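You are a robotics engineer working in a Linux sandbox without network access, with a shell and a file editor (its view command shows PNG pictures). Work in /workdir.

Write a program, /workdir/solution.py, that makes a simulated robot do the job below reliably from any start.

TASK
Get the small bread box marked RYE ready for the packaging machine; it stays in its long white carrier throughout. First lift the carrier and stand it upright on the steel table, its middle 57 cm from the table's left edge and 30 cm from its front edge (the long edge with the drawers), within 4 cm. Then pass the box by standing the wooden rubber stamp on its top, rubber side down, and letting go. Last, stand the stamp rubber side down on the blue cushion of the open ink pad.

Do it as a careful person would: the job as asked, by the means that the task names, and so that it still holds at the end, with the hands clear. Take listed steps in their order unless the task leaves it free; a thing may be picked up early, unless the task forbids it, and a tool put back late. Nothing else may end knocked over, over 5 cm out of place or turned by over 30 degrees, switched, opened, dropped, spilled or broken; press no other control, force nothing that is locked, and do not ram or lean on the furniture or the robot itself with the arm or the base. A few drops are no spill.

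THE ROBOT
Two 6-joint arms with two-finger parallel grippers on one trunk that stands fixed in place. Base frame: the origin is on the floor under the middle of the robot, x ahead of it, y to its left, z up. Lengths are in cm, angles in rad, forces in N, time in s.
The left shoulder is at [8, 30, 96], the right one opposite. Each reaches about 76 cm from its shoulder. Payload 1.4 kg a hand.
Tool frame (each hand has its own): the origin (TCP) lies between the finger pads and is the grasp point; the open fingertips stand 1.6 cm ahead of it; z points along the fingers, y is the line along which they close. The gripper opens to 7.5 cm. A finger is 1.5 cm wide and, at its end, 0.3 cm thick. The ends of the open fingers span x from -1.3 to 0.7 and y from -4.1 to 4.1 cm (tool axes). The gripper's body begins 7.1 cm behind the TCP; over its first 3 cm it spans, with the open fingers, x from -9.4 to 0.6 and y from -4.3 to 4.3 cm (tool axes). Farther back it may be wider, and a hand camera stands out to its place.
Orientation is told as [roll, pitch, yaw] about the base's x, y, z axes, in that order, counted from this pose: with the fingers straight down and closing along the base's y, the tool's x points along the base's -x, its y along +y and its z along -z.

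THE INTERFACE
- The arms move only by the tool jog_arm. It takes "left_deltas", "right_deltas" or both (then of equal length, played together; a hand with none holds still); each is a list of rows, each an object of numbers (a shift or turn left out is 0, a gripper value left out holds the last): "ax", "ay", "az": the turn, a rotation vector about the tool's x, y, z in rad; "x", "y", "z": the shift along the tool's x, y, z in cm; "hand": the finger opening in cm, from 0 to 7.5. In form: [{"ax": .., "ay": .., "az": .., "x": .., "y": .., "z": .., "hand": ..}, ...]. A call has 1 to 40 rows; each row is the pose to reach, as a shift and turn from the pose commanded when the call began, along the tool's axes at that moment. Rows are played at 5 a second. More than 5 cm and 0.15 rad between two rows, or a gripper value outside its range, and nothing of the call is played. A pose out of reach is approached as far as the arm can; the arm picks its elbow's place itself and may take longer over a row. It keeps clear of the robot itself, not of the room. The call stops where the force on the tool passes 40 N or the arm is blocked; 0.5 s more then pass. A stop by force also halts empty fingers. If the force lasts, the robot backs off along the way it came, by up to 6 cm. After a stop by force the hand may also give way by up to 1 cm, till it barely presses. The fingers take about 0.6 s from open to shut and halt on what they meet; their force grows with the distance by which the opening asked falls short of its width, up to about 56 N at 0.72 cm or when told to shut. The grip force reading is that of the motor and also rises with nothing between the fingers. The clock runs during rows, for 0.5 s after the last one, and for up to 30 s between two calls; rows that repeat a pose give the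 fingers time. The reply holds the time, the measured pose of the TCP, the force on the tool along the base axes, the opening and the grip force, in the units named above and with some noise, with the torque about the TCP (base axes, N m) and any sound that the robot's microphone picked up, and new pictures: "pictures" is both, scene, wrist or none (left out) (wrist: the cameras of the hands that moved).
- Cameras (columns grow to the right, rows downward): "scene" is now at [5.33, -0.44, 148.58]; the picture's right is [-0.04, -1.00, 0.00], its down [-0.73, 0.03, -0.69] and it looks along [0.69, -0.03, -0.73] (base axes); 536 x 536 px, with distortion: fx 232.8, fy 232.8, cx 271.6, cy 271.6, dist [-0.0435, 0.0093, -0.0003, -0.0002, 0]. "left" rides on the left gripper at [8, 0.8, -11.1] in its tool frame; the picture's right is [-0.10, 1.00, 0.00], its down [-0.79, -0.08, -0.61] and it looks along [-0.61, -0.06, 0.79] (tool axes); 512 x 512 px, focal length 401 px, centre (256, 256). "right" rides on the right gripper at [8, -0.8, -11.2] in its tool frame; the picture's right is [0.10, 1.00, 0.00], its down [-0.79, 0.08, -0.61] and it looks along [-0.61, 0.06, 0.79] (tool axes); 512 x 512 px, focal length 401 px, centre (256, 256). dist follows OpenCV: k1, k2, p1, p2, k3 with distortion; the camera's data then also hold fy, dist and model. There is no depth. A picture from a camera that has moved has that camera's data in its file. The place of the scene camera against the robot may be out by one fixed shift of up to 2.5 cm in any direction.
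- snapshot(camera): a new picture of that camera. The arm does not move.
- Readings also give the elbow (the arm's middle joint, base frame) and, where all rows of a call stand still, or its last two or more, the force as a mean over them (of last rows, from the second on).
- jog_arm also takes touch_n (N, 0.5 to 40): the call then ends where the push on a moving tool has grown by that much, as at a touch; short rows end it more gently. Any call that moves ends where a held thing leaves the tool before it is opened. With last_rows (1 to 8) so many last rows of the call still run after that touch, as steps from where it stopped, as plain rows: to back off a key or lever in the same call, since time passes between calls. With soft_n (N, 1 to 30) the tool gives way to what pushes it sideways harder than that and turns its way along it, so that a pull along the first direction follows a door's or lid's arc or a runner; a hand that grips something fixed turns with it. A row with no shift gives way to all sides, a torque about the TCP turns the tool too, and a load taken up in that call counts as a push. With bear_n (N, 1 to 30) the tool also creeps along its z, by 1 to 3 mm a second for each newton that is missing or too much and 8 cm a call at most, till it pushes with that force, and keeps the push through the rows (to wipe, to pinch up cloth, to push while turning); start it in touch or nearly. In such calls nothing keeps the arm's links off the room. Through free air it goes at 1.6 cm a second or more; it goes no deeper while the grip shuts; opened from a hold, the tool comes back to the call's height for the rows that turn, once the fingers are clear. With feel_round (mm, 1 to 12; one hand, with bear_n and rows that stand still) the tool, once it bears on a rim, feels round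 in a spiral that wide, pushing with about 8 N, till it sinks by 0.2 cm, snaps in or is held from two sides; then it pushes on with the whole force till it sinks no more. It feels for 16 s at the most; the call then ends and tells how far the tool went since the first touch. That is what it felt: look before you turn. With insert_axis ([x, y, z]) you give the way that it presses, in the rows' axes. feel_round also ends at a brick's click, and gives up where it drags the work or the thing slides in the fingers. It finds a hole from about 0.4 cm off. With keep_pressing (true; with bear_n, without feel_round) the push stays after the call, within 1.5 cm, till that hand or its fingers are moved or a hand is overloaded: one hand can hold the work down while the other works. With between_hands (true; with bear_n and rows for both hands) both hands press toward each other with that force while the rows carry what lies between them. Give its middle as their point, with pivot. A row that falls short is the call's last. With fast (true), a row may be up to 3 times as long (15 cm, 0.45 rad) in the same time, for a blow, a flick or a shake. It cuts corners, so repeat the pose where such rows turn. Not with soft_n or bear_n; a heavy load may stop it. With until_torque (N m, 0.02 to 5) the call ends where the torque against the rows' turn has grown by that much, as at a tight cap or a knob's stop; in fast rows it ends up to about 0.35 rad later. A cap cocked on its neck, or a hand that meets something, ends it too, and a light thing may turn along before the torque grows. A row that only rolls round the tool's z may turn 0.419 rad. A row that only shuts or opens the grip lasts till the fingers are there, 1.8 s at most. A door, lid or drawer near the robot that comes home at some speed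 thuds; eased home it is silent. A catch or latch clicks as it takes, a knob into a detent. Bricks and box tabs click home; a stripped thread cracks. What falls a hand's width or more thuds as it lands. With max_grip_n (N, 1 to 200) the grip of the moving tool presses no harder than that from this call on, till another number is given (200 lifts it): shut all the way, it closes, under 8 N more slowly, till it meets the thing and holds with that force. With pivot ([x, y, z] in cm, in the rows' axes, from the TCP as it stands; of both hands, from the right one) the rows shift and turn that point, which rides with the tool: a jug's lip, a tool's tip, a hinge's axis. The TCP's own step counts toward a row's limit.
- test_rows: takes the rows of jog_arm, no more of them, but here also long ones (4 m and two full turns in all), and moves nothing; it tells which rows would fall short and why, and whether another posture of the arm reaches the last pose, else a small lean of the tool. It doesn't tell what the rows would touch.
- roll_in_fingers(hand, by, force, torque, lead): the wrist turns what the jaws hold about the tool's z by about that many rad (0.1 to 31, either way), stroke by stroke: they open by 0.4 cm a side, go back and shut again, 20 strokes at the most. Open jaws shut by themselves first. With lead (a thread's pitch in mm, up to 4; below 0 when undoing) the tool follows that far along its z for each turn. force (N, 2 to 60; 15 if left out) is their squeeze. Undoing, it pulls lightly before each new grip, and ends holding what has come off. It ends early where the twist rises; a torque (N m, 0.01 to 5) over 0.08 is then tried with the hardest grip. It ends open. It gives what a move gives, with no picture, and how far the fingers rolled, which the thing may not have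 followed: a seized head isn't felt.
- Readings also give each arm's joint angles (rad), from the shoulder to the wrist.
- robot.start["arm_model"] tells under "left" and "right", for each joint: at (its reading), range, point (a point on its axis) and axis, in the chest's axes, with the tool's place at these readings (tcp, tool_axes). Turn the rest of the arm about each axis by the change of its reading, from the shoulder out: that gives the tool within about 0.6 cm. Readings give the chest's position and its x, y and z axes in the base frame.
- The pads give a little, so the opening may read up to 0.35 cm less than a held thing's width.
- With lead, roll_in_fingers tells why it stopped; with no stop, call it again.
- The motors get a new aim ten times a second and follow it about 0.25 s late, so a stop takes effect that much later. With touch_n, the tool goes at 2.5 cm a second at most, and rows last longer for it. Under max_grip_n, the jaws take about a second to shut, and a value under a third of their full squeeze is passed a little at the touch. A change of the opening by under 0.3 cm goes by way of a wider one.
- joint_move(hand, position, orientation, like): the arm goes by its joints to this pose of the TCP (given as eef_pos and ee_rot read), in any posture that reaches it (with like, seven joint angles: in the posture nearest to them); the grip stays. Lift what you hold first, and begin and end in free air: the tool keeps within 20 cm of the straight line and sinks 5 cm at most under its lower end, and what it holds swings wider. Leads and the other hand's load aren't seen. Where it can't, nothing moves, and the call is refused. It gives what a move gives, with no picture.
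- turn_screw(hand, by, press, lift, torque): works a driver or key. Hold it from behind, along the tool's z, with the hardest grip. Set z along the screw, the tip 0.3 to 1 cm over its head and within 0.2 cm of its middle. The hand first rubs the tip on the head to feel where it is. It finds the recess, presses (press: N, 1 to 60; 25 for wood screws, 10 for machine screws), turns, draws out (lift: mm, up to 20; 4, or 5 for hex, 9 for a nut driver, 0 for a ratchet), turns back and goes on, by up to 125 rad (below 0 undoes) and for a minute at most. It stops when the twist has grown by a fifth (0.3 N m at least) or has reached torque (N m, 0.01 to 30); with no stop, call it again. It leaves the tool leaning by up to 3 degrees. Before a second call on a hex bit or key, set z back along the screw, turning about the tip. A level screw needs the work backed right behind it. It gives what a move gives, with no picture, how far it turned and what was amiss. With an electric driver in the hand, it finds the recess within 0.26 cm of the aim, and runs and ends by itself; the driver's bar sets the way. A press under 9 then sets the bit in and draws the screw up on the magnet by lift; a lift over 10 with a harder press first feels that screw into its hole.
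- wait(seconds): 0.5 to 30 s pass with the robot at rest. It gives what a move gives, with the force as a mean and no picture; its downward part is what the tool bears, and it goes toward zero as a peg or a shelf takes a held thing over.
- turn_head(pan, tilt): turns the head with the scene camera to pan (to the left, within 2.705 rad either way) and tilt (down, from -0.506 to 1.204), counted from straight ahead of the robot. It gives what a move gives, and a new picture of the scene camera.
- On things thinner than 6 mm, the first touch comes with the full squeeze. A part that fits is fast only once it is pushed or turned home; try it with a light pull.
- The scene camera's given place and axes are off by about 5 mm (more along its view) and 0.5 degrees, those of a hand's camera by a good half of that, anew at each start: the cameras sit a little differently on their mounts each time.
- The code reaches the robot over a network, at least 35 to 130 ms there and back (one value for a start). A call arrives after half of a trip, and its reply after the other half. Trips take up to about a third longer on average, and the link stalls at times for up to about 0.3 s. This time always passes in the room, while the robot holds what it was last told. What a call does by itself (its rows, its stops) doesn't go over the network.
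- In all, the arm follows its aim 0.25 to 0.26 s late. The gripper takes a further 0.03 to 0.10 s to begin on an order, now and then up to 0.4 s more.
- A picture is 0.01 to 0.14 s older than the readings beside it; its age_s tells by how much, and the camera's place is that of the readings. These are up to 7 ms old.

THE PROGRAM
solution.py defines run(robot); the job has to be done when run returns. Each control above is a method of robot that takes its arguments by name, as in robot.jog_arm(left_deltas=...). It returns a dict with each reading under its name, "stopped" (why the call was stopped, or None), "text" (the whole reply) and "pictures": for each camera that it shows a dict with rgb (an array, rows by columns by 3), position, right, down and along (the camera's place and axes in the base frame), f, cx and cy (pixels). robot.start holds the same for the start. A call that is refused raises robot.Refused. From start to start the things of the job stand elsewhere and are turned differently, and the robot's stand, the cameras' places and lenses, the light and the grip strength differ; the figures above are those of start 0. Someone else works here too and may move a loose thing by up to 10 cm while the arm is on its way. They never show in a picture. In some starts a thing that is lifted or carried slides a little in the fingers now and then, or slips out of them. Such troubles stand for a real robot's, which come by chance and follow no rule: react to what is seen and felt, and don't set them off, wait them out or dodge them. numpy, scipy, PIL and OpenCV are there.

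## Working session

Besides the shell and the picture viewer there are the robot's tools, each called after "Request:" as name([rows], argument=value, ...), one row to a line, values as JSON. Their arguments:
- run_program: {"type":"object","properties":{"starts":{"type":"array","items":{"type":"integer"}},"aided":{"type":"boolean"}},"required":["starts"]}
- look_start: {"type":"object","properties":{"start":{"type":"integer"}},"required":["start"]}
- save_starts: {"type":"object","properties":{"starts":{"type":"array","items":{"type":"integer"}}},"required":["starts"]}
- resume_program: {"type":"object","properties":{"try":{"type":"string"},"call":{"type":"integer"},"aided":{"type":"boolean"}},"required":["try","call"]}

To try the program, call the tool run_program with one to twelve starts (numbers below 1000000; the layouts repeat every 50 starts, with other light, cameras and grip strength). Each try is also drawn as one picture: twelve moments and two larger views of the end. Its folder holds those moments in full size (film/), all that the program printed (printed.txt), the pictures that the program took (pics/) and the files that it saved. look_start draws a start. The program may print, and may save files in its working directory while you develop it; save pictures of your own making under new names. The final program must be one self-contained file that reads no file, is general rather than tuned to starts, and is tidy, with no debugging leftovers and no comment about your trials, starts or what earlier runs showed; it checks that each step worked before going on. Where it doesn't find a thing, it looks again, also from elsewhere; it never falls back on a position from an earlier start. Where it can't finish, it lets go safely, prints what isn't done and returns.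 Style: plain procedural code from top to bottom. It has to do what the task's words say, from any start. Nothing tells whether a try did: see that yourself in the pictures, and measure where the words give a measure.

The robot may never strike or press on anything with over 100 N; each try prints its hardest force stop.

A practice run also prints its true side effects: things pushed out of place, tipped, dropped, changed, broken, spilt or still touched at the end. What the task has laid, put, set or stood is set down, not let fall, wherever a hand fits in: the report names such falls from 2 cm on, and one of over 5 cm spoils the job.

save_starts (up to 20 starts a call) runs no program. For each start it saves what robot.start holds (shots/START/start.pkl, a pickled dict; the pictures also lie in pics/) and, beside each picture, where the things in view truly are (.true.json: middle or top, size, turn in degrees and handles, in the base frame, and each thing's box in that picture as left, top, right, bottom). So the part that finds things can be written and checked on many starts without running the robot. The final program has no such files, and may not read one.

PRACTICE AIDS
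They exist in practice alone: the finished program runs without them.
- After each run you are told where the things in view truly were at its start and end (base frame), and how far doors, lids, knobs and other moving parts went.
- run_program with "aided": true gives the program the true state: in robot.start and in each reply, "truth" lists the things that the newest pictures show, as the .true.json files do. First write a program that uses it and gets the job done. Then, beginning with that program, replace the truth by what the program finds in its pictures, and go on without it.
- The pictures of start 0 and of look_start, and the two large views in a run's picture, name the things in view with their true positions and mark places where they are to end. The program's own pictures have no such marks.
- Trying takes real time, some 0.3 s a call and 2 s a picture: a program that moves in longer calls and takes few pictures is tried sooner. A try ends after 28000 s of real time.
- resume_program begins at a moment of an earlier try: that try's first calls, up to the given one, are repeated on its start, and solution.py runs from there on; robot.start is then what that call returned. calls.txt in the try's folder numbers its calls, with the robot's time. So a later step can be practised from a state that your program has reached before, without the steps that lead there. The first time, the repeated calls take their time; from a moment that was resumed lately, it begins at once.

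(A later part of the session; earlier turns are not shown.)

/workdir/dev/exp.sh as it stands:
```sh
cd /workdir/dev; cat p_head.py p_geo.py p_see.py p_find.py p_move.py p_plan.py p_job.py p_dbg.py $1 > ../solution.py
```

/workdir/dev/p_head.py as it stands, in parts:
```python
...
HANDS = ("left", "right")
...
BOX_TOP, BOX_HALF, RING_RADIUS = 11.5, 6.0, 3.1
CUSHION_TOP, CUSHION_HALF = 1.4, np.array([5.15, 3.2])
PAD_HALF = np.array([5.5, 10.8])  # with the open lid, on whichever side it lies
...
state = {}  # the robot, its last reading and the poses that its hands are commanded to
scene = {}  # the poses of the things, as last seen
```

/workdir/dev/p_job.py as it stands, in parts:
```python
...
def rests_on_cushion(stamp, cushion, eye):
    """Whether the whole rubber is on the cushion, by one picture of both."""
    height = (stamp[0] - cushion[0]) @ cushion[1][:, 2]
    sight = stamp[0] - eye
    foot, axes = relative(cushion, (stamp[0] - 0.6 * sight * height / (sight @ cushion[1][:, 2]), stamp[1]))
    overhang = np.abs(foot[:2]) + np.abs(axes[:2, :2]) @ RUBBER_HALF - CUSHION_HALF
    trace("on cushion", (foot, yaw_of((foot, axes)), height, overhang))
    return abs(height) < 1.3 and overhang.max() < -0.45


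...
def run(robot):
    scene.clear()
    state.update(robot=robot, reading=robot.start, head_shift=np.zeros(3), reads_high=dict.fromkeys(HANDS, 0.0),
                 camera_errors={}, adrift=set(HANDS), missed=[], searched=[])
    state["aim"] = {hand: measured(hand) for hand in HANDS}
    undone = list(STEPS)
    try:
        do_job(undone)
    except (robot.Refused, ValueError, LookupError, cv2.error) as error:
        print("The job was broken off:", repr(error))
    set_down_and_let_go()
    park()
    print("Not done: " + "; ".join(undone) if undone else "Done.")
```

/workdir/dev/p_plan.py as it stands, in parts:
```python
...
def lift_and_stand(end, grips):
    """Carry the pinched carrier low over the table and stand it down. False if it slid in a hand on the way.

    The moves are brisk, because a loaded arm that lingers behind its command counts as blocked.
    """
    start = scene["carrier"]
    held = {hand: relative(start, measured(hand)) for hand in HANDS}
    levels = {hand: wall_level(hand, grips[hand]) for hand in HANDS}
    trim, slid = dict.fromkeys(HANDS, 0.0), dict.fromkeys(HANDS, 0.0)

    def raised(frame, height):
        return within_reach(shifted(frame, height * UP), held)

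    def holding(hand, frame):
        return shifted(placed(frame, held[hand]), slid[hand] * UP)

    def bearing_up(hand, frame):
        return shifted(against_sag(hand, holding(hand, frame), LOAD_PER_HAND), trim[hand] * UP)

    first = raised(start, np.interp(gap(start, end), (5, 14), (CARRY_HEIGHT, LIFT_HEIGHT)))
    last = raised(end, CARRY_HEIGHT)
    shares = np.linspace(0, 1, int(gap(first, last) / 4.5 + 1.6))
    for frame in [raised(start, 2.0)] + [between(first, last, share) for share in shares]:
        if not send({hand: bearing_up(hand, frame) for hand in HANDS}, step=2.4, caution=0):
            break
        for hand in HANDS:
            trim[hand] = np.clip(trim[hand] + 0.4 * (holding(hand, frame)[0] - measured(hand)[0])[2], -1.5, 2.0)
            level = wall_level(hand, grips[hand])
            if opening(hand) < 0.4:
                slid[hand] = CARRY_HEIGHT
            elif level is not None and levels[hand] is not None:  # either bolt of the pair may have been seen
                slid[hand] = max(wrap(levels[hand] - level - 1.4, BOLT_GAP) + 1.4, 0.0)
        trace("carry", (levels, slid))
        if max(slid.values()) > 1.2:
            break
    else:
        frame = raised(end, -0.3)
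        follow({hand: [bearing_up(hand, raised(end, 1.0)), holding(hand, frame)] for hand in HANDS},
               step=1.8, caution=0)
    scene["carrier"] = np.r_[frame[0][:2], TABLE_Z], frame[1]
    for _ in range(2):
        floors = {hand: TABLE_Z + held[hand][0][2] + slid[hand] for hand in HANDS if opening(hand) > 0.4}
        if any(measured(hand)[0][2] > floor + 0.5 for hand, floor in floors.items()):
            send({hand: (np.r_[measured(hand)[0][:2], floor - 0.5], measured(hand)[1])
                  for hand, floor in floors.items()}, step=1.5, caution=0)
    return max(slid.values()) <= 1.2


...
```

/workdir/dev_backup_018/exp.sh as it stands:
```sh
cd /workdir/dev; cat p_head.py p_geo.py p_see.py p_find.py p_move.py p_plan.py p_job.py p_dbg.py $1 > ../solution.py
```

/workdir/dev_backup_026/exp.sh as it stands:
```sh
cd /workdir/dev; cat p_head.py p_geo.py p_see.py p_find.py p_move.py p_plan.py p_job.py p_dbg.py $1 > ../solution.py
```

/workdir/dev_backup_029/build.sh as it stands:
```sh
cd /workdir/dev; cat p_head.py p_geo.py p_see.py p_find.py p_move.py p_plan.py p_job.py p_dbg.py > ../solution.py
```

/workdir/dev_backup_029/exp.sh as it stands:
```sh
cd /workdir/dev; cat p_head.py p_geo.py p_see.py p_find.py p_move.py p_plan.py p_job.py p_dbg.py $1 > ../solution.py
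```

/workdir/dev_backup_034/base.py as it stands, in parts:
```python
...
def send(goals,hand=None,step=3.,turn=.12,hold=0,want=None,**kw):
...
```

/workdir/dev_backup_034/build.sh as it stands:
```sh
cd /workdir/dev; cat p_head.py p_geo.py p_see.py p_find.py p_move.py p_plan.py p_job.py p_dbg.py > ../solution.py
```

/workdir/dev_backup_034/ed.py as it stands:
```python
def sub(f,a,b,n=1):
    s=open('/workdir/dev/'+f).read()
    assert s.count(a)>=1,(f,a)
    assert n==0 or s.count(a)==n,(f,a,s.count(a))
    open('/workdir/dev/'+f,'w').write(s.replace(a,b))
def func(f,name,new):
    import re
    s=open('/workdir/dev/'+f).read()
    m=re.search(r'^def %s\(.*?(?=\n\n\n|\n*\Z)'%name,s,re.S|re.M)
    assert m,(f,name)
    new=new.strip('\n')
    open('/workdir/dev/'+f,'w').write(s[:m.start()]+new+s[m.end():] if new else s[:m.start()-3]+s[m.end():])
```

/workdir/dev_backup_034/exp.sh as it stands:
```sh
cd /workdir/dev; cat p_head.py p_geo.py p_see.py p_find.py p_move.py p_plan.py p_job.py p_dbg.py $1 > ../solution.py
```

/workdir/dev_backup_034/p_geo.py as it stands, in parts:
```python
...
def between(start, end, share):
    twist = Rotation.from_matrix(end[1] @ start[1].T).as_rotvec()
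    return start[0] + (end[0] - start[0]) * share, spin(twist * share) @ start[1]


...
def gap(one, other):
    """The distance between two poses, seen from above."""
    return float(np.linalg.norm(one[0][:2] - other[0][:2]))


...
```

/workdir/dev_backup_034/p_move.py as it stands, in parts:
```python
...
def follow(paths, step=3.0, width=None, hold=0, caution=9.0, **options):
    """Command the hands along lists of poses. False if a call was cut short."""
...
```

```bash
cd /workdir/dev; python3 - <<'E'
from ed import *
sub('p_plan.py','''    The moves are brisk, because a loaded arm that lingers behind its command counts as blocked.
''','''    It pauses to watch the grips. A loaded arm that rests far behind its command counts as blocked, though;
    once that has happened, the carrier goes in one sweep.
''')
sub('p_plan.py','''    for frame in [raised(start, 2.0)] + [between(first, last, share) for share in shares]:
        if not send({hand: bearing_up(hand, frame) for hand in HANDS}, step=2.4, caution=0):
            break
''','''    way = [raised(start, 2.0)] + [between(first, last, share) for share in shares]
    while way and not state["blocked"]:
        frame = way.pop(0)
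        state["blocked"] = not send({hand: bearing_up(hand, frame) for hand in HANDS}, step=2.4, caution=0)
        if state["blocked"]:
            break
''')
sub('p_plan.py','''        follow({hand: [bearing_up(hand, raised(end, 1.0)), holding(hand, frame)] for hand in HANDS},
               step=1.8, caution=0)
''','''        follow({hand: [bearing_up(hand, each) for each in way + [raised(end, 1.0)]] + [holding(hand, frame)]
                for hand in HANDS}, step=1.8, caution=0)
''')
sub('p_job.py','camera_errors={}, adrift=set(HANDS), missed=[], searched=[])','camera_errors={}, adrift=set(HANDS), blocked=False, missed=[], searched=[])')
E
sed -n '/^def lift_and_stand/,/^def release/p' p_plan.py; bash build.sh
cat > x6.py <<'E'

_las = lift_and_stand
def lift_and_stand(end, grips):
    if gap(scene['carrier'], end) > 14:   # first attempt stops short, as after a block
        r = _las(between(scene['carrier'], end, 0.62), grips); state['blocked'] = True; return r
    return _las(end, grips)
E
```

```text
def lift_and_stand(end, grips):
    """Carry the pinched carrier low over the table and stand it down. False if it slid in a hand on the way.

    It pauses to watch the grips. A loaded arm that rests far behind its command counts as blocked, though;
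    once that has happened, the carrier goes in one sweep.
    """
    start = scene["carrier"]
    held = {hand: relative(start, measured(hand)) for hand in HANDS}
    levels = {hand: wall_level(hand, grips[hand]) for hand in HANDS}
    trim, slid = dict.fromkeys(HANDS, 0.0), dict.fromkeys(HANDS, 0.0)

    def raised(frame, height):
        return within_reach(shifted(frame, height * UP), held)

    def holding(hand, frame):
        return shifted(placed(frame, held[hand]), slid[hand] * UP)

    def bearing_up(hand, frame):
        return shifted(against_sag(hand, holding(hand, frame), LOAD_PER_HAND), trim[hand] * UP)

    first = raised(start, np.interp(gap(start, end), (5, 14), (CARRY_HEIGHT, LIFT_HEIGHT)))
    last = raised(end, CARRY_HEIGHT)
    shares = np.linspace(0, 1, int(gap(first, last) / 4.5 + 1.6))
    way = [raised(start, 2.0)] + [between(first, last, share) for share in shares]
    while way and not state["blocked"]:
        frame = way.pop(0)
        state["blocked"] = not send({hand: bearing_up(hand, frame) for hand in HANDS}, step=2.4, caution=0)
        if state["blocked"]:
            break
        for hand in HANDS:
            trim[hand] = np.clip(trim[hand] + 0.4 * (holding(hand, frame)[0] - measured(hand)[0])[2], -1.5, 2.0)
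            level = wall_level(hand, grips[hand])
            if opening(hand) < 0.4:
                slid[hand] = CARRY_HEIGHT
            elif level is not None and levels[hand] is not None:  # either bolt of the pair may have been seen
                slid[hand] = max(wrap(levels[hand] - level - 1.4, BOLT_GAP) + 1.4, 0.0)
        trace("carry", (levels, slid))
        if max(slid.values()) > 1.2:
            break
    else:
        frame = raised(end, -0.3)
        follow({hand: [bearing_up(hand, each) for each in way + [raised(end, 1.0)]] + [holding(hand, frame)]
                for hand in HANDS}, step=1.8, caution=0)
    scene["carrier"] = np.r_[frame[0][:2], TABLE_Z], frame[1]
    for _ in range(2):
        floors = {hand: TABLE_Z + held[hand][0][2] + slid[hand] for hand in HANDS if opening(hand) > 0.4}
        if any(measured(hand)[0][2] > floor + 0.5 for hand, floor in floors.items()):
            send({hand: (np.r_[measured(hand)[0][:2], floor - 0.5], measured(hand)[1])
                  for hand, floor in floors.items()}, step=1.5, caution=0)
    return max(slid.values()) <= 1.2


def release_walls():
```

Request:
run_program(starts=[351,401,451,419], aided=true)

```text
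start 351: the program ran to its end; ended at 242 s after 118 calls; force stops 0; side effects: none; picture: runs/037_start351/film.png
truly, at the start (base frame, cm): walled loaf carrier middle [58.2, -15.1, 92.9], turned 0.0 degrees; buffer table top [90.0, -29.0, 86.0], turned -90.0 degrees; rubber stamp middle [55.0, 20.2, 89.9], turned -166.0 degrees; small rye bread box middle [58.7, -15.0, 92.0], turned -90.0 degrees; ink pad top [72.4, 24.5, 87.4], turned 176.0 degrees; ink pad middle [72.2, 20.9, 86.8], turned 176.0 degrees; tool drawer middle [67.5, 6.0, 74.3], slid to 0.0 (shut 0.0, open 36.0)
truly, at the end (base frame, cm): walled loaf carrier middle [78.2, -13.9, 92.9], turned 10.0 degrees; rubber stamp middle [73.2, 24.1, 91.3], turned 173.0 degrees; small rye bread box middle [78.7, -13.6, 92.0], turned -80.0 degrees; ink pad top [72.4, 24.5, 87.4], turned 176.0 degrees
truly, parts that move: tool drawer slides from 0 (shut) to 360 (open) mm: 0 at the start, 0 to 0 on the way, 0 at the end; supply drawer slides from 0 (shut) to 360 (open) mm: 0 at the start, 0 to 0 on the way, 0 at the end; feed pusher slides from 0 (shut) to 1280 (open) mm: 0 at the start, 0 to 0 on the way, 0 at the end
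Done.

start 401: the program ran to its end; ended at 283 s after 144 calls; force stops 0; side effects: none; picture: runs/037_start401/film.png
truly, at the start (base frame, cm): walled loaf carrier middle [58.2, -15.1, 92.9], turned 0.0 degrees; buffer table top [90.0, -29.0, 86.0], turned -90.0 degrees; rubber stamp middle [55.0, 20.2, 89.9], turned -166.0 degrees; small rye bread box middle [58.7, -15.0, 92.0], turned -90.0 degrees; ink pad top [72.4, 24.5, 87.4], turned 176.0 degrees; ink pad middle [72.2, 20.9, 86.8], turned 176.0 degrees; tool drawer middle [67.5, 6.0, 74.3], slid to 0.0 (shut 0.0, open 36.0)
truly, at the end (base frame, cm): walled loaf carrier middle [78.1, -13.6, 92.9], turned 11.0 degrees; buffer table top [90.0, -29.0, 86.0], turned -90.0 degrees; rubber stamp middle [73.2, 24.0, 91.3], turned 176.0 degrees; small rye bread box middle [78.5, -13.4, 92.0], turned -79.0 degrees; ink pad top [72.4, 24.5, 87.4], turned 176.0 degrees
truly, parts that move: tool drawer slides from 0 (shut) to 360 (open) mm: 0 at the start, 0 to 0 on the way, 0 at the end; supply drawer slides from 0 (shut) to 360 (open) mm: 0 at the start, 0 to 0 on the way, 0 at the end; feed pusher slides from 0 (shut) to 1280 (open) mm: 0 at the start, 0 to 0 on the way, 0 at the end
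Done.

start 451: the program ran to its end; ended at 312 s after 158 calls; force stops 0; side effects: none; picture: runs/037_start451/film.png
truly, at the start (base frame, cm): walled loaf carrier middle [58.2, -15.1, 92.9], turned 0.0 degrees; buffer table top [90.0, -29.0, 86.0], turned -90.0 degrees; rubber stamp middle [55.0, 20.2, 89.9], turned -166.0 degrees; small rye bread box middle [58.7, -15.0, 92.0], turned -90.0 degrees; ink pad top [72.4, 24.5, 87.4], turned 176.0 degrees; ink pad middle [72.2, 20.9, 86.8], turned 176.0 degrees; tool drawer middle [67.5, 6.0, 74.3], slid to 0.0 (shut 0.0, open 36.0)
truly, at the end (base frame, cm): walled loaf carrier middle [78.5, -13.9, 92.9], turned 9.0 degrees; buffer table top [90.0, -29.0, 86.0], turned -90.0 degrees; rubber stamp middle [72.9, 24.5, 91.3], turned 174.0 degrees; small rye bread box middle [78.9, -13.7, 92.0], turned -81.0 degrees; ink pad top [72.4, 24.5, 87.4], turned 176.0 degrees
truly, parts that move: tool drawer slides from 0 (shut) to 360 (open) mm: 0 at the start, 0 to 0 on the way, 0 at the end; supply drawer slides from 0 (shut) to 360 (open) mm: 0 at the start, 0 to 0 on the way, 0 at the end; feed pusher slides from 0 (shut) to 1280 (open) mm: 0 at the start, 0 to 0 on the way, 0 at the end
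Done.

start 419: the program ran to its end; ended at 323 s after 174 calls; force stops 0; side effects: none; picture: runs/037_start419/film.png
truly, at the start (base frame, cm): walled loaf carrier middle [51.9, -20.1, 92.9], turned 0.0 degrees; buffer table top [85.0, -34.0, 86.0], turned -90.0 degrees; rubber stamp middle [50.4, 15.5, 89.9], turned -56.0 degrees; small rye bread box middle [52.4, -20.0, 92.0], turned -90.0 degrees; ink pad top [59.8, 11.0, 87.4], turned -90.0 degrees; ink pad middle [63.4, 11.0, 86.8], turned -90.0 degrees; tool drawer middle [62.5, 1.0, 74.3], slid to 0.0 (shut 0.0, open 36.0); small white bread box middle [79.4, 21.0, 91.5], turned -92.0 degrees
truly, at the end (base frame, cm): walled loaf carrier middle [73.9, -17.9, 92.9], turned 5.0 degrees; buffer table top [85.0, -34.0, 86.0], turned -90.0 degrees; rubber stamp middle [60.7, 9.8, 91.3], turned -90.0 degrees; small rye bread box middle [74.4, -17.8, 92.0], turned -85.0 degrees; ink pad top [59.8, 11.0, 87.4], turned -90.0 degrees
truly, parts that move: tool drawer slides from 0 (shut) to 360 (open) mm: 0 at the start, 0 to 0 on the way, 0 at the end; supply drawer slides from 0 (shut) to 360 (open) mm: 0 at the start, 0 to 0 on the way, 0 at the end; feed pusher slides from 0 (shut) to 1280 (open) mm: 0 at the start, 0 to 0 on the way, 0 at the end
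Done.
```

```bash
cd /workdir/dev; python3 final.py; for r in ../runs/037_*; do echo == $r; grep -n "blocked\|off goal\|carry plan" $r/log.txt | cut -c1-110; done; awk '/was blocked/{f=1} f' ../runs/037_start351/log.txt | grep -v "snapshot\|joint_move\|survey" | head -36 | cut -c1-140; python3 t_bias.py 36 | tail -7 | cut -c1-150
```

```text
1528 lines
== ../runs/037_start351
22:>> carry plan (<78.2 -13.2 86.0 y8 t0>, {left: <-3.0 19.0 11.7 y180 t105>, right: <-1.9 -18.6 12.2 y180 t10
83:>> off goal [-2.54, 1.2, -0.0]
== ../runs/037_start401
22:>> carry plan (<78.6 -13.3 86.0 y8 t0>, {left: <-3.0 19.0 11.7 y180 t105>, right: <-1.9 -18.6 12.2 y180 t10
60:>> off goal [-23.28, 0.51, -0.0]
67:>> carry plan (<78.3 -13.1 86.0 y8 t0>, {left: <-3.0 19.0 11.7 y180 t105>, right: <-1.9 -18.6 12.2 y180 t10
133:>> off goal [-2.73, 1.48, -0.0]
== ../runs/037_start419
23:>> carry plan (<74.8 -18.7 86.0 y5 t0>, {left: <-3.0 19.0 11.7 y180 t105>, right: <-1.9 -18.6 12.2 y180 t10
94:>> off goal [-2.03, 2.13, 0.0]
== ../runs/037_start451
22:>> carry plan (<78.5 -13.6 86.0 y8 t0>, {left: <-3.0 19.0 11.7 y180 t105>, right: <-1.9 -18.6 12.2 y180 t10
89:>> off goal [-2.29, 1.22, 0.0]
037_start351 l dip 26 hd -10 hand frame [ 0.9 -0.3] pad frame [-0.8  0.3] dyaw -3 over [-1.   -1.01] seen [ 1.3 -0.5] [-0.94 -1.23]
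037_start401 l dip 26 hd -10 hand frame [ 0.9 -0.4] pad frame [-0.8  0.4] dyaw 0 over [-1.07 -1.06] seen [ 0.9 -0.5] [-1.3  -1.28]
037_start419 l dip 35 hd -20 hand frame [ 1.3 -0.8] pad frame [1.2 0.9] dyaw 0 over [-0.7 -0.6] seen [-1.4 -1.1] [-0.83 -0.63]
037_start451 l dip 30 hd 0 hand frame [0.5 0. ] pad frame [-0.5 -0. ] dyaw -2 over [-1.35 -1.36] seen [ 0.7 -0. ] [-1.52 -1.7 ]
15 [ 0.64 -0.14 -1.24 -0.98 31.13  0.8 ] [0.34 0.54 0.37 0.32 5.04 0.4 ]
0 [ 0.33  0.16 -1.35 -1.1  23.33  0.  ] [0.16 0.41 0.26 0.15 1.89 0.  ] 3
1 [ 0.72 -0.22 -1.21 -0.95 33.08  1.  ] [0.33 0.54 0.39 0.34 3.45 0.  ] 12
```

```bash
cd /workdir/dev; python3 - <<'E'
from ed import *
sub('p_head.py','np.array([5.15, 3.2])','np.array([5.0, 3.1])')
sub('p_job.py','overhang.max() < -0.45','overhang.max() < -0.3')
E
bash build.sh; sed -n 34,38p ../runs/036_start351/calls.txt
```

```text
34 55.4 s jog_arm
35 56.1 s joint_move
36 57.0 s joint_move
37 58.0 s turn_head
38 67.0 s jog_arm
```

Request:
resume_program(try="036_start351", call=36, aided=true)

```text
start 351: the program ran to its end; ended at 337 s after 126 calls; force stops 0; side effects: none; picture: runs/038_start351/film.png
truly, at the start (base frame, cm): walled loaf carrier middle [58.2, -15.1, 92.9], turned 0.0 degrees; buffer table top [90.0, -29.0, 86.0], turned -90.0 degrees; rubber stamp middle [55.0, 20.2, 89.9], turned -166.0 degrees; small rye bread box middle [58.7, -15.0, 92.0], turned -90.0 degrees; ink pad top [72.4, 24.5, 87.4], turned 176.0 degrees; ink pad middle [72.2, 20.9, 86.8], turned 176.0 degrees; tool drawer middle [67.5, 6.0, 74.3], slid to 0.0 (shut 0.0, open 36.0)
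truly, at the end (base frame, cm): walled loaf carrier middle [78.4, -13.8, 92.9], turned 9.0 degrees; buffer table top [90.0, -29.0, 86.0], turned -90.0 degrees; rubber stamp middle [72.7, 24.2, 91.3], turned 174.0 degrees; small rye bread box middle [78.9, -13.6, 92.0], turned -81.0 degrees; ink pad top [72.4, 24.5, 87.4], turned 176.0 degrees
truly, parts that move: tool drawer slides from 0 (shut) to 360 (open) mm: 0 at the start, 0 to 0 on the way, 0 at the end; supply drawer slides from 0 (shut) to 360 (open) mm: 0 at the start, 0 to 0 on the way, 0 at the end; feed pusher slides from 0 (shut) to 1280 (open) mm: 0 at the start, 0 to 0 on the way, 0 at the end
Done.
```

```bash
cd /workdir/dev; grep -v "snapshot\|joint_move\|survey\|bread b\|ink pad" ../runs/038_start351/log.txt | sed -n 10,75p | cut -c1-140; bash exp.sh x6.py
```

```text
>> camera error (left, [0.02, 0.0, 0.13], 0.84)
>> camera error (right, [-0.27, -0.01, 0.16], 0.85)
>> carrier by hands {left: <72.3 -14.2 85.9 y6 t1>, right: <71.6 -13.1 86.3 y10 t4>}
>> carry plan (<78.4 -13.4 86.0 y8 t0>, {left: <-3.0 19.0 11.7 y180 t105>, right: <-1.9 -18.6 12.2 y180 t100>})
#10 l [67.0, 4.2, 101.2] dip 15 hd 6 q 1.06 Fz -0 w 7.50 t 83
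#10 r [72.8, -32.0, 102.0] dip 8 hd 10 q 1.32 Fz -0 w 7.48 t 83
#11 l [67.2, 4.3, 100.7] dip 15 hd 6 q 1.06 Fz -1 w 7.50 t 84
#11 r [72.8, -31.8, 101.7] dip 9 hd 10 q 1.32 Fz 1 w 7.48 t 84
#12 l [67.5, 4.2, 97.6] dip 14 hd 6 q 1.14 Fz 2 w 7.50 t 86
#12 r [73.0, -31.8, 98.4] dip 8 hd 10 q 1.38 Fz 3 w 7.48 t 86
#13 l [67.7, 4.5, 97.7] dip 14 hd 6 q 1.15 Fz 1 w 0.80 t 88
#13 r [73.1, -32.3, 98.5] dip 8 hd 8 q 1.39 Fz 2 w 0.82 t 88
      = walled loaf carrier [72.3, -14.1, 92.9] y6.0 t0
#16 l [67.7, 4.6, 99.0] dip 14 hd 6 q 1.10 Fz -7 w 0.78 t 90
#16 r [73.3, -32.5, 99.6] dip 8 hd 7 q 1.35 Fz -8 w 0.80 t 90
      = walled loaf carrier [72.3, -14.1, 93.6] y7.0 t1
>> carry ({left: 3.69, right: 5.26}, {left: 0.04, right: 0.00})
#19 l [67.1, 4.6, 98.5] dip 18 hd 7 q 1.04 Fz 0 w 0.80 t 92
#19 r [72.8, -32.5, 99.2] dip 12 hd 7 q 1.32 Fz -2 w 0.76 t 92
   TEXT stopped in row 3 (right hand): the arm was blocked; the commanded pose is now the measured one
      = walled loaf carrier [71.5, -14.0, 93.4] y7.0 t4
#20 l [67.3, 4.6, 98.3] dip 17 hd 7 q 1.07 Fz 1 w 0.78 t 94
#20 r [72.9, -32.5, 99.0] dip 11 hd 7 q 1.33 Fz -1 w 0.78 t 94
      = walled loaf carrier [71.8, -14.1, 93.2] y7.0 t3
#21 l [67.4, 4.6, 98.2] dip 16 hd 7 q 1.08 Fz 1 w 0.78 t 95
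#21 r [73.0, -32.5, 98.9] dip 11 hd 7 q 1.34 Fz 0 w 0.78 t 95
      = walled loaf carrier [71.9, -14.1, 93.2] y7.0 t2
#22 l [67.4, 4.6, 98.2] dip 16 hd 7 q 1.08 Fz -1 w 0.78 t 96
#22 r [73.0, -32.6, 98.9] dip 11 hd 7 q 1.34 Fz -1 w 0.78 t 96
      = walled loaf carrier [71.9, -14.1, 93.1] y7.0 t2
#23 l [68.0, 4.4, 99.7] dip 14 hd 6 q 1.07 Fz -1 w 7.48 t 98
#23 r [73.3, -32.6, 99.8] dip 9 hd 7 q 1.34 Fz -1 w 7.50 t 98
      = walled loaf carrier [72.0, -14.1, 92.9] y7.0 t0
#24 l [56.3, 3.2, 106.4] dip 13 hd 6 q 1.50 Fz 1 w 7.48 t 101
#24 r [61.6, -34.0, 107.3] dip 8 hd 7 q 1.83 Fz 2 w 7.50 t 101
#25 l [27.7, 48.0, 109.4] dip 34 hd 25 q 2.04 Fz -5 w 7.48 t 104
#25 r [28.1, -48.2, 109.5] dip 33 hd -25 q 2.03 Fz -4 w 7.50 t 104
#28 turn_head [0.08, 0.87]
>> off goal [-8.87, 0.97, 0.0]
#29 l [53.7, -0.4, 101.5] dip 42 hd 7 q 0.69 Fz -2 w 7.48 t 116
#29 r [59.0, -27.9, 101.3] dip 42 hd 6 q 1.34 Fz -2 w 7.50 t 116
>> carrier by hands {left: <72.0 -14.3 85.9 y6 t1>, right: <71.4 -13.1 86.3 y10 t4>}
>> carry plan (<78.4 -13.4 86.0 y8 t0>, {left: <-3.0 19.0 11.7 y180 t105>, right: <-1.9 -18.6 12.2 y180 t100>})
#33 l [66.7, 4.1, 101.1] dip 15 hd 6 q 1.07 Fz -1 w 7.48 t 123
#33 r [72.3, -31.9, 101.9] dip 9 hd 10 q 1.35 Fz -0 w 7.50 t 123
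#34 l [66.9, 4.2, 100.8] dip 15 hd 6 q 1.06 Fz -1 w 7.48 t 124
#34 r [72.6, -31.9, 101.4] dip 9 hd 10 q 1.34 Fz -0 w 7.50 t 124
#35 l [67.2, 4.2, 97.6] dip 15 hd 6 q 1.14 Fz 2 w 7.48 t 126
#35 r [72.9, -31.9, 98.5] dip 8 hd 10 q 1.39 Fz 2 w 7.50 t 126
#36 l [67.4, 4.4, 97.7] dip 14 hd 6 q 1.15 Fz 2 w 0.78 t 128
#36 r [73.0, -32.3, 98.6] dip 8 hd 8 q 1.39 Fz 2 w 0.82 t 128
#39 l [72.9, 4.7, 97.8] dip 15 hd 9 q 0.40 Fz 2 w 0.78 t 134
#39 r [80.2, -32.2, 98.7] dip 8 hd 9 q 0.68 Fz 0 w 0.80 t 134
      = walled loaf carrier [78.3, -13.8, 92.9] y9.0 t0
#40 l [72.8, 4.7, 97.8] dip 15 hd 9 q 0.41 Fz -1 w 0.78 t 135
#40 r [80.3, -32.2, 98.8] dip 8 hd 9 q 0.67 Fz 1 w 0.80 t 135
      = walled loaf carrier [78.4, -13.8, 92.9] y9.0 t0
#41 l [72.8, 4.6, 98.0] dip 14 hd 9 q 0.41 Fz -1 w 7.50 t 137
#41 r [80.3, -32.2, 98.7] dip 8 hd 9 q 0.68 Fz 0 w 7.50 t 137
#42 l [61.1, 2.9, 104.1] dip 15 hd 9 q 1.23 Fz 1 w 7.50 t 143
#42 r [68.6, -34.0, 104.9] dip 9 hd 9 q 1.51 Fz 0 w 7.50 t 143
#43 l [28.1, 47.9, 109.8] dip 35 hd 25 q 2.00 Fz 0 w 7.50 t 147
#43 r [28.0, -48.0, 109.5] dip 35 hd -25 q 2.00 Fz -2 w 7.50 t 147
#44 turn_head [0.08, 0.87]
>> off goal [-2.49, 1.27, -0.0]
#45 turn_head [0.08, 0.87]
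```

Request:
run_program(starts=[501,519,500,513,522,536], aided=true)

```text
start 501: the program ran to its end; ended at 282 s after 140 calls; force stops 0; side effects: none; picture: runs/039_start501/film.png
truly, at the start (base frame, cm): walled loaf carrier middle [58.2, -15.1, 92.9], turned 0.0 degrees; buffer table top [90.0, -29.0, 86.0], turned -90.0 degrees; rubber stamp middle [55.0, 20.2, 89.9], turned -166.0 degrees; small rye bread box middle [58.7, -15.0, 92.0], turned -90.0 degrees; ink pad top [72.4, 24.5, 87.4], turned 176.0 degrees; ink pad middle [72.2, 20.9, 86.8], turned 176.0 degrees; tool drawer middle [67.5, 6.0, 74.3], slid to 0.0 (shut 0.0, open 36.0)
truly, at the end (base frame, cm): walled loaf carrier middle [78.4, -14.0, 92.9], turned 8.0 degrees; buffer table top [90.0, -29.0, 86.0], turned -90.0 degrees; rubber stamp middle [72.7, 24.1, 91.3], turned 176.0 degrees; small rye bread box middle [78.8, -13.8, 92.0], turned -82.0 degrees; ink pad top [72.4, 24.5, 87.4], turned 176.0 degrees
truly, parts that move: tool drawer slides from 0 (shut) to 360 (open) mm: 0 at the start, 0 to 0 on the way, 0 at the end; supply drawer slides from 0 (shut) to 360 (open) mm: 0 at the start, 0 to 0 on the way, 0 at the end; feed pusher slides from 0 (shut) to 1280 (open) mm: 0 at the start, 0 to 0 on the way, 0 at the end
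Done.

start 519: the program ran to its end; ended at 328 s after 186 calls; force stops 0; side effects: none; picture: runs/039_start519/film.png
truly, at the start (base frame, cm): walled loaf carrier middle [51.9, -20.1, 92.9], turned 0.0 degrees; buffer table top [85.0, -34.0, 86.0], turned -90.0 degrees; rubber stamp middle [50.4, 15.5, 89.9], turned -56.0 degrees; small rye bread box middle [52.4, -20.0, 92.0], turned -90.0 degrees; ink pad top [59.8, 11.0, 87.4], turned -90.0 degrees; ink pad middle [63.4, 11.0, 86.8], turned -90.0 degrees; tool drawer middle [62.5, 1.0, 74.3], slid to 0.0 (shut 0.0, open 36.0); small white bread box middle [79.4, 21.0, 91.5], turned -92.0 degrees
truly, at the end (base frame, cm): walled loaf carrier middle [74.0, -18.3, 92.9], turned 5.0 degrees; buffer table top [85.0, -34.0, 86.0], turned -90.0 degrees; rubber stamp middle [60.5, 10.3, 91.3], turned -96.0 degrees; small rye bread box middle [74.5, -18.2, 92.0], turned -85.0 degrees; ink pad top [59.8, 11.0, 87.4], turned -90.0 degrees
truly, parts that move: tool drawer slides from 0 (shut) to 360 (open) mm: 0 at the start, 0 to 0 on the way, 0 at the end; supply drawer slides from 0 (shut) to 360 (open) mm: 0 at the start, 0 to 0 on the way, 0 at the end; feed pusher slides from 0 (shut) to 1280 (open) mm: 0 at the start, 0 to 0 on the way, 0 at the end
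Done.

start 500: the program ran to its end; ended at 311 s after 158 calls; force stops 0; side effects: none; picture: runs/039_start500/film.png
truly, at the start (base frame, cm): walled loaf carrier middle [54.5, -15.4, 92.9], turned 0.0 degrees; buffer table top [80.0, -39.0, 86.0], turned -90.0 degrees; rubber stamp middle [51.5, 11.6, 89.9], turned -143.0 degrees; small rye bread box middle [55.0, -15.3, 92.0], turned -90.0 degrees; ink pad top [66.2, 26.2, 87.4], turned 79.0 degrees; ink pad middle [62.6, 26.9, 86.8], turned 79.0 degrees; tool drawer middle [57.5, -4.0, 74.3], slid to 0.0 (shut 0.0, open 36.0); small white bread box middle [82.0, 25.7, 91.5], turned -92.0 degrees
truly, at the end (base frame, cm): walled loaf carrier middle [70.0, -23.6, 92.9], turned 0.0 degrees; buffer table top [80.0, -39.0, 86.0], turned -90.0 degrees; rubber stamp middle [66.7, 26.0, 91.3], turned -103.0 degrees; small rye bread box middle [70.6, -23.4, 92.0], turned -90.0 degrees; ink pad top [66.2, 26.2, 87.4], turned 79.0 degrees
truly, parts that move: tool drawer slides from 0 (shut) to 360 (open) mm: 0 at the start, 0 to 0 on the way, 0 at the end; supply drawer slides from 0 (shut) to 360 (open) mm: 0 at the start, 0 to 0 on the way, 0 at the end; feed pusher slides from 0 (shut) to 1280 (open) mm: 0 at the start, 0 to 0 on the way, 0 at the end; tunnel guard lid turns from 0 (shut) to 195 (open) degrees: -0 at the start, -0 to -0 on the way, -0 at the end
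Done.

start 513: the program ran to its end; ended at 248 s after 117 calls; force stops 0; side effects: none; picture: runs/039_start513/film.png
truly, at the start (base frame, cm): walled loaf carrier middle [50.4, -25.1, 92.9], turned 0.0 degrees; buffer table top [80.0, -39.0, 86.0], turned -90.0 degrees; rubber stamp middle [46.0, 11.9, 89.9], turned -31.0 degrees; small rye bread box middle [50.9, -25.0, 92.0], turned -90.0 degrees; ink pad top [64.1, 6.8, 87.4], turned 16.0 degrees; ink pad middle [63.1, 10.3, 86.8], turned 16.0 degrees; tool drawer middle [57.5, -4.0, 74.3], slid to 0.0 (shut 0.0, open 36.0); small white bread box middle [77.9, 16.0, 91.5], turned -92.0 degrees
truly, at the end (base frame, cm): walled loaf carrier middle [69.7, -24.3, 92.9], turned 3.0 degrees; buffer table top [80.0, -39.0, 86.0], turned -90.0 degrees; rubber stamp middle [64.0, 6.1, 91.3], turned 17.0 degrees; small rye bread box middle [70.2, -24.2, 92.0], turned -87.0 degrees; ink pad top [64.1, 6.8, 87.4], turned 16.0 degrees
truly, parts that move: tool drawer slides from 0 (shut) to 360 (open) mm: 0 at the start, 0 to 0 on the way, 0 at the end; supply drawer slides from 0 (shut) to 360 (open) mm: 0 at the start, 0 to 0 on the way, 0 at the end; feed pusher slides from 0 (shut) to 1280 (open) mm: 0 at the start, 0 to 0 on the way, 0 at the end
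Done.

start 522: the program ran to its end; ended at 220 s after 129 calls; force stops 0; side effects: none; picture: runs/039_start522/film.png
truly, at the start (base frame, cm): walled loaf carrier middle [44.5, -2.7, 92.9], turned 0.0 degrees; buffer table top [70.0, -24.0, 86.0], turned -90.0 degrees; rubber stamp middle [35.9, 21.9, 89.9], turned 161.0 degrees; small rye bread box middle [45.0, -2.6, 92.0], turned -90.0 degrees; ink pad top [59.4, 22.3, 87.4], turned -165.0 degrees; ink pad middle [60.3, 18.8, 86.8], turned -165.0 degrees; tool drawer middle [47.5, 11.0, 74.3], slid to 0.0 (shut 0.0, open 36.0); supply drawer middle [47.5, -59.0, 74.3], slid to 0.0 (shut 0.0, open 36.0); small white bread box middle [72.0, 38.4, 91.5], turned -92.0 degrees; bread block middle [70.0, -45.0, 91.9]
truly, at the end (base frame, cm): walled loaf carrier middle [59.7, -9.9, 92.9], turned 2.0 degrees; buffer table top [70.0, -24.0, 86.0], turned -90.0 degrees; rubber stamp middle [58.9, 22.6, 91.3], turned -164.0 degrees; small rye bread box middle [60.2, -9.7, 92.0], turned -88.0 degrees; ink pad top [59.4, 22.3, 87.4], turned -165.0 degrees; supply drawer middle [47.5, -59.0, 74.3], slid to 0.0 (shut 0.0, open 36.0)
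truly, parts that move: tool drawer slides from 0 (shut) to 360 (open) mm: 0 at the start, 0 to 0 on the way, 0 at the end; supply drawer slides from 0 (shut) to 360 (open) mm: 0 at the start, 0 to 0 on the way, 0 at the end; feed pusher slides from 0 (shut) to 1280 (open) mm: 0 at the start, 0 to 0 on the way, 0 at the end
Done.

start 536: the program ran to its end; ended at 227 s after 123 calls; force stops 0; side effects: none; picture: runs/039_start536/film.png
truly, at the start (base frame, cm): walled loaf carrier middle [54.5, -13.8, 92.9], turned 0.0 degrees; buffer table top [80.0, -39.0, 86.0], turned -90.0 degrees; rubber stamp middle [44.9, 16.1, 89.9], turned -12.0 degrees; small rye bread box middle [55.0, -13.7, 92.0], turned -90.0 degrees; ink pad top [66.4, 24.9, 87.4], turned 69.0 degrees; ink pad middle [63.0, 26.2, 86.8], turned 69.0 degrees; tool drawer middle [57.5, -4.0, 74.3], slid to 0.0 (shut 0.0, open 36.0); small white bread box middle [82.0, 27.3, 91.5], turned -92.0 degrees
truly, at the end (base frame, cm): walled loaf carrier middle [69.7, -24.5, 92.9], turned 2.0 degrees; buffer table top [80.0, -39.0, 86.0], turned -90.0 degrees; rubber stamp middle [66.2, 24.2, 91.3], turned 68.0 degrees; small rye bread box middle [70.2, -24.3, 92.0], turned -88.0 degrees; ink pad top [66.4, 24.9, 87.4], turned 69.0 degrees
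truly, parts that move: tool drawer slides from 0 (shut) to 360 (open) mm: 0 at the start, 0 to 0 on the way, 0 at the end; supply drawer slides from 0 (shut) to 360 (open) mm: 0 at the start, 0 to 0 on the way, 0 at the end; feed pusher slides from 0 (shut) to 1280 (open) mm: 0 at the start, 0 to 0 on the way, 0 at the end; tunnel guard lid turns from 0 (shut) to 195 (open) degrees: -0 at the start, -0 to -0 on the way, -0 at the end
Done.
```

```bash
cd /workdir/dev; cat ../runs/0[23]*/log.txt | grep "TEXT" | sed 's/[0-9.]\+/N/g' | sort | uniq -c | sort -rn | head -12 | cut -c1-190; python3 - <<'E'
from ed import *
sub('p_plan.py','''        state["blocked"] = not send({hand: bearing_up(hand, frame) for hand in HANDS}, step=2.4, caution=0)
        if state["blocked"]:
            break
''','''        if not send({hand: bearing_up(hand, frame) for hand in HANDS}, step=2.4, caution=0):
            state["blocked"] = "blocked" in state["reading"]["text"]
            break
''')
E
python3 t_bias.py 38 | tail -3; bash build.sh
```

```text
     31    TEXT stopped in row N (right hand): the held thing left the tool; the commanded pose is now the measured one
     19    TEXT stopped in row N (left hand): the held thing left the tool; the commanded pose is now the measured one
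     12    TEXT stopped in row N (right hand): the arm was blocked; the commanded pose is now the measured one
      6    TEXT heard: thud
      3    TEXT stopped in row N (right hand): the force on the tool passed its limit at N N (the readings are from after the stop); the commanded pose is now the measured one
      1    TEXT heard: thud, thud
7 [ 0.12 -0.3  -1.45 -0.98 31.14  0.86] [0.5  0.29 0.23 0.26 4.94 0.35]
0 [-0.44 -0.56 -1.59 -0.8  22.    0.  ] [0. 0. 0. 0. 0. 0.] 1
1 [ 0.22 -0.26 -1.42 -1.01 32.67  1.  ] [0.48 0.29 0.24 0.27 3.5  0.  ] 6
```

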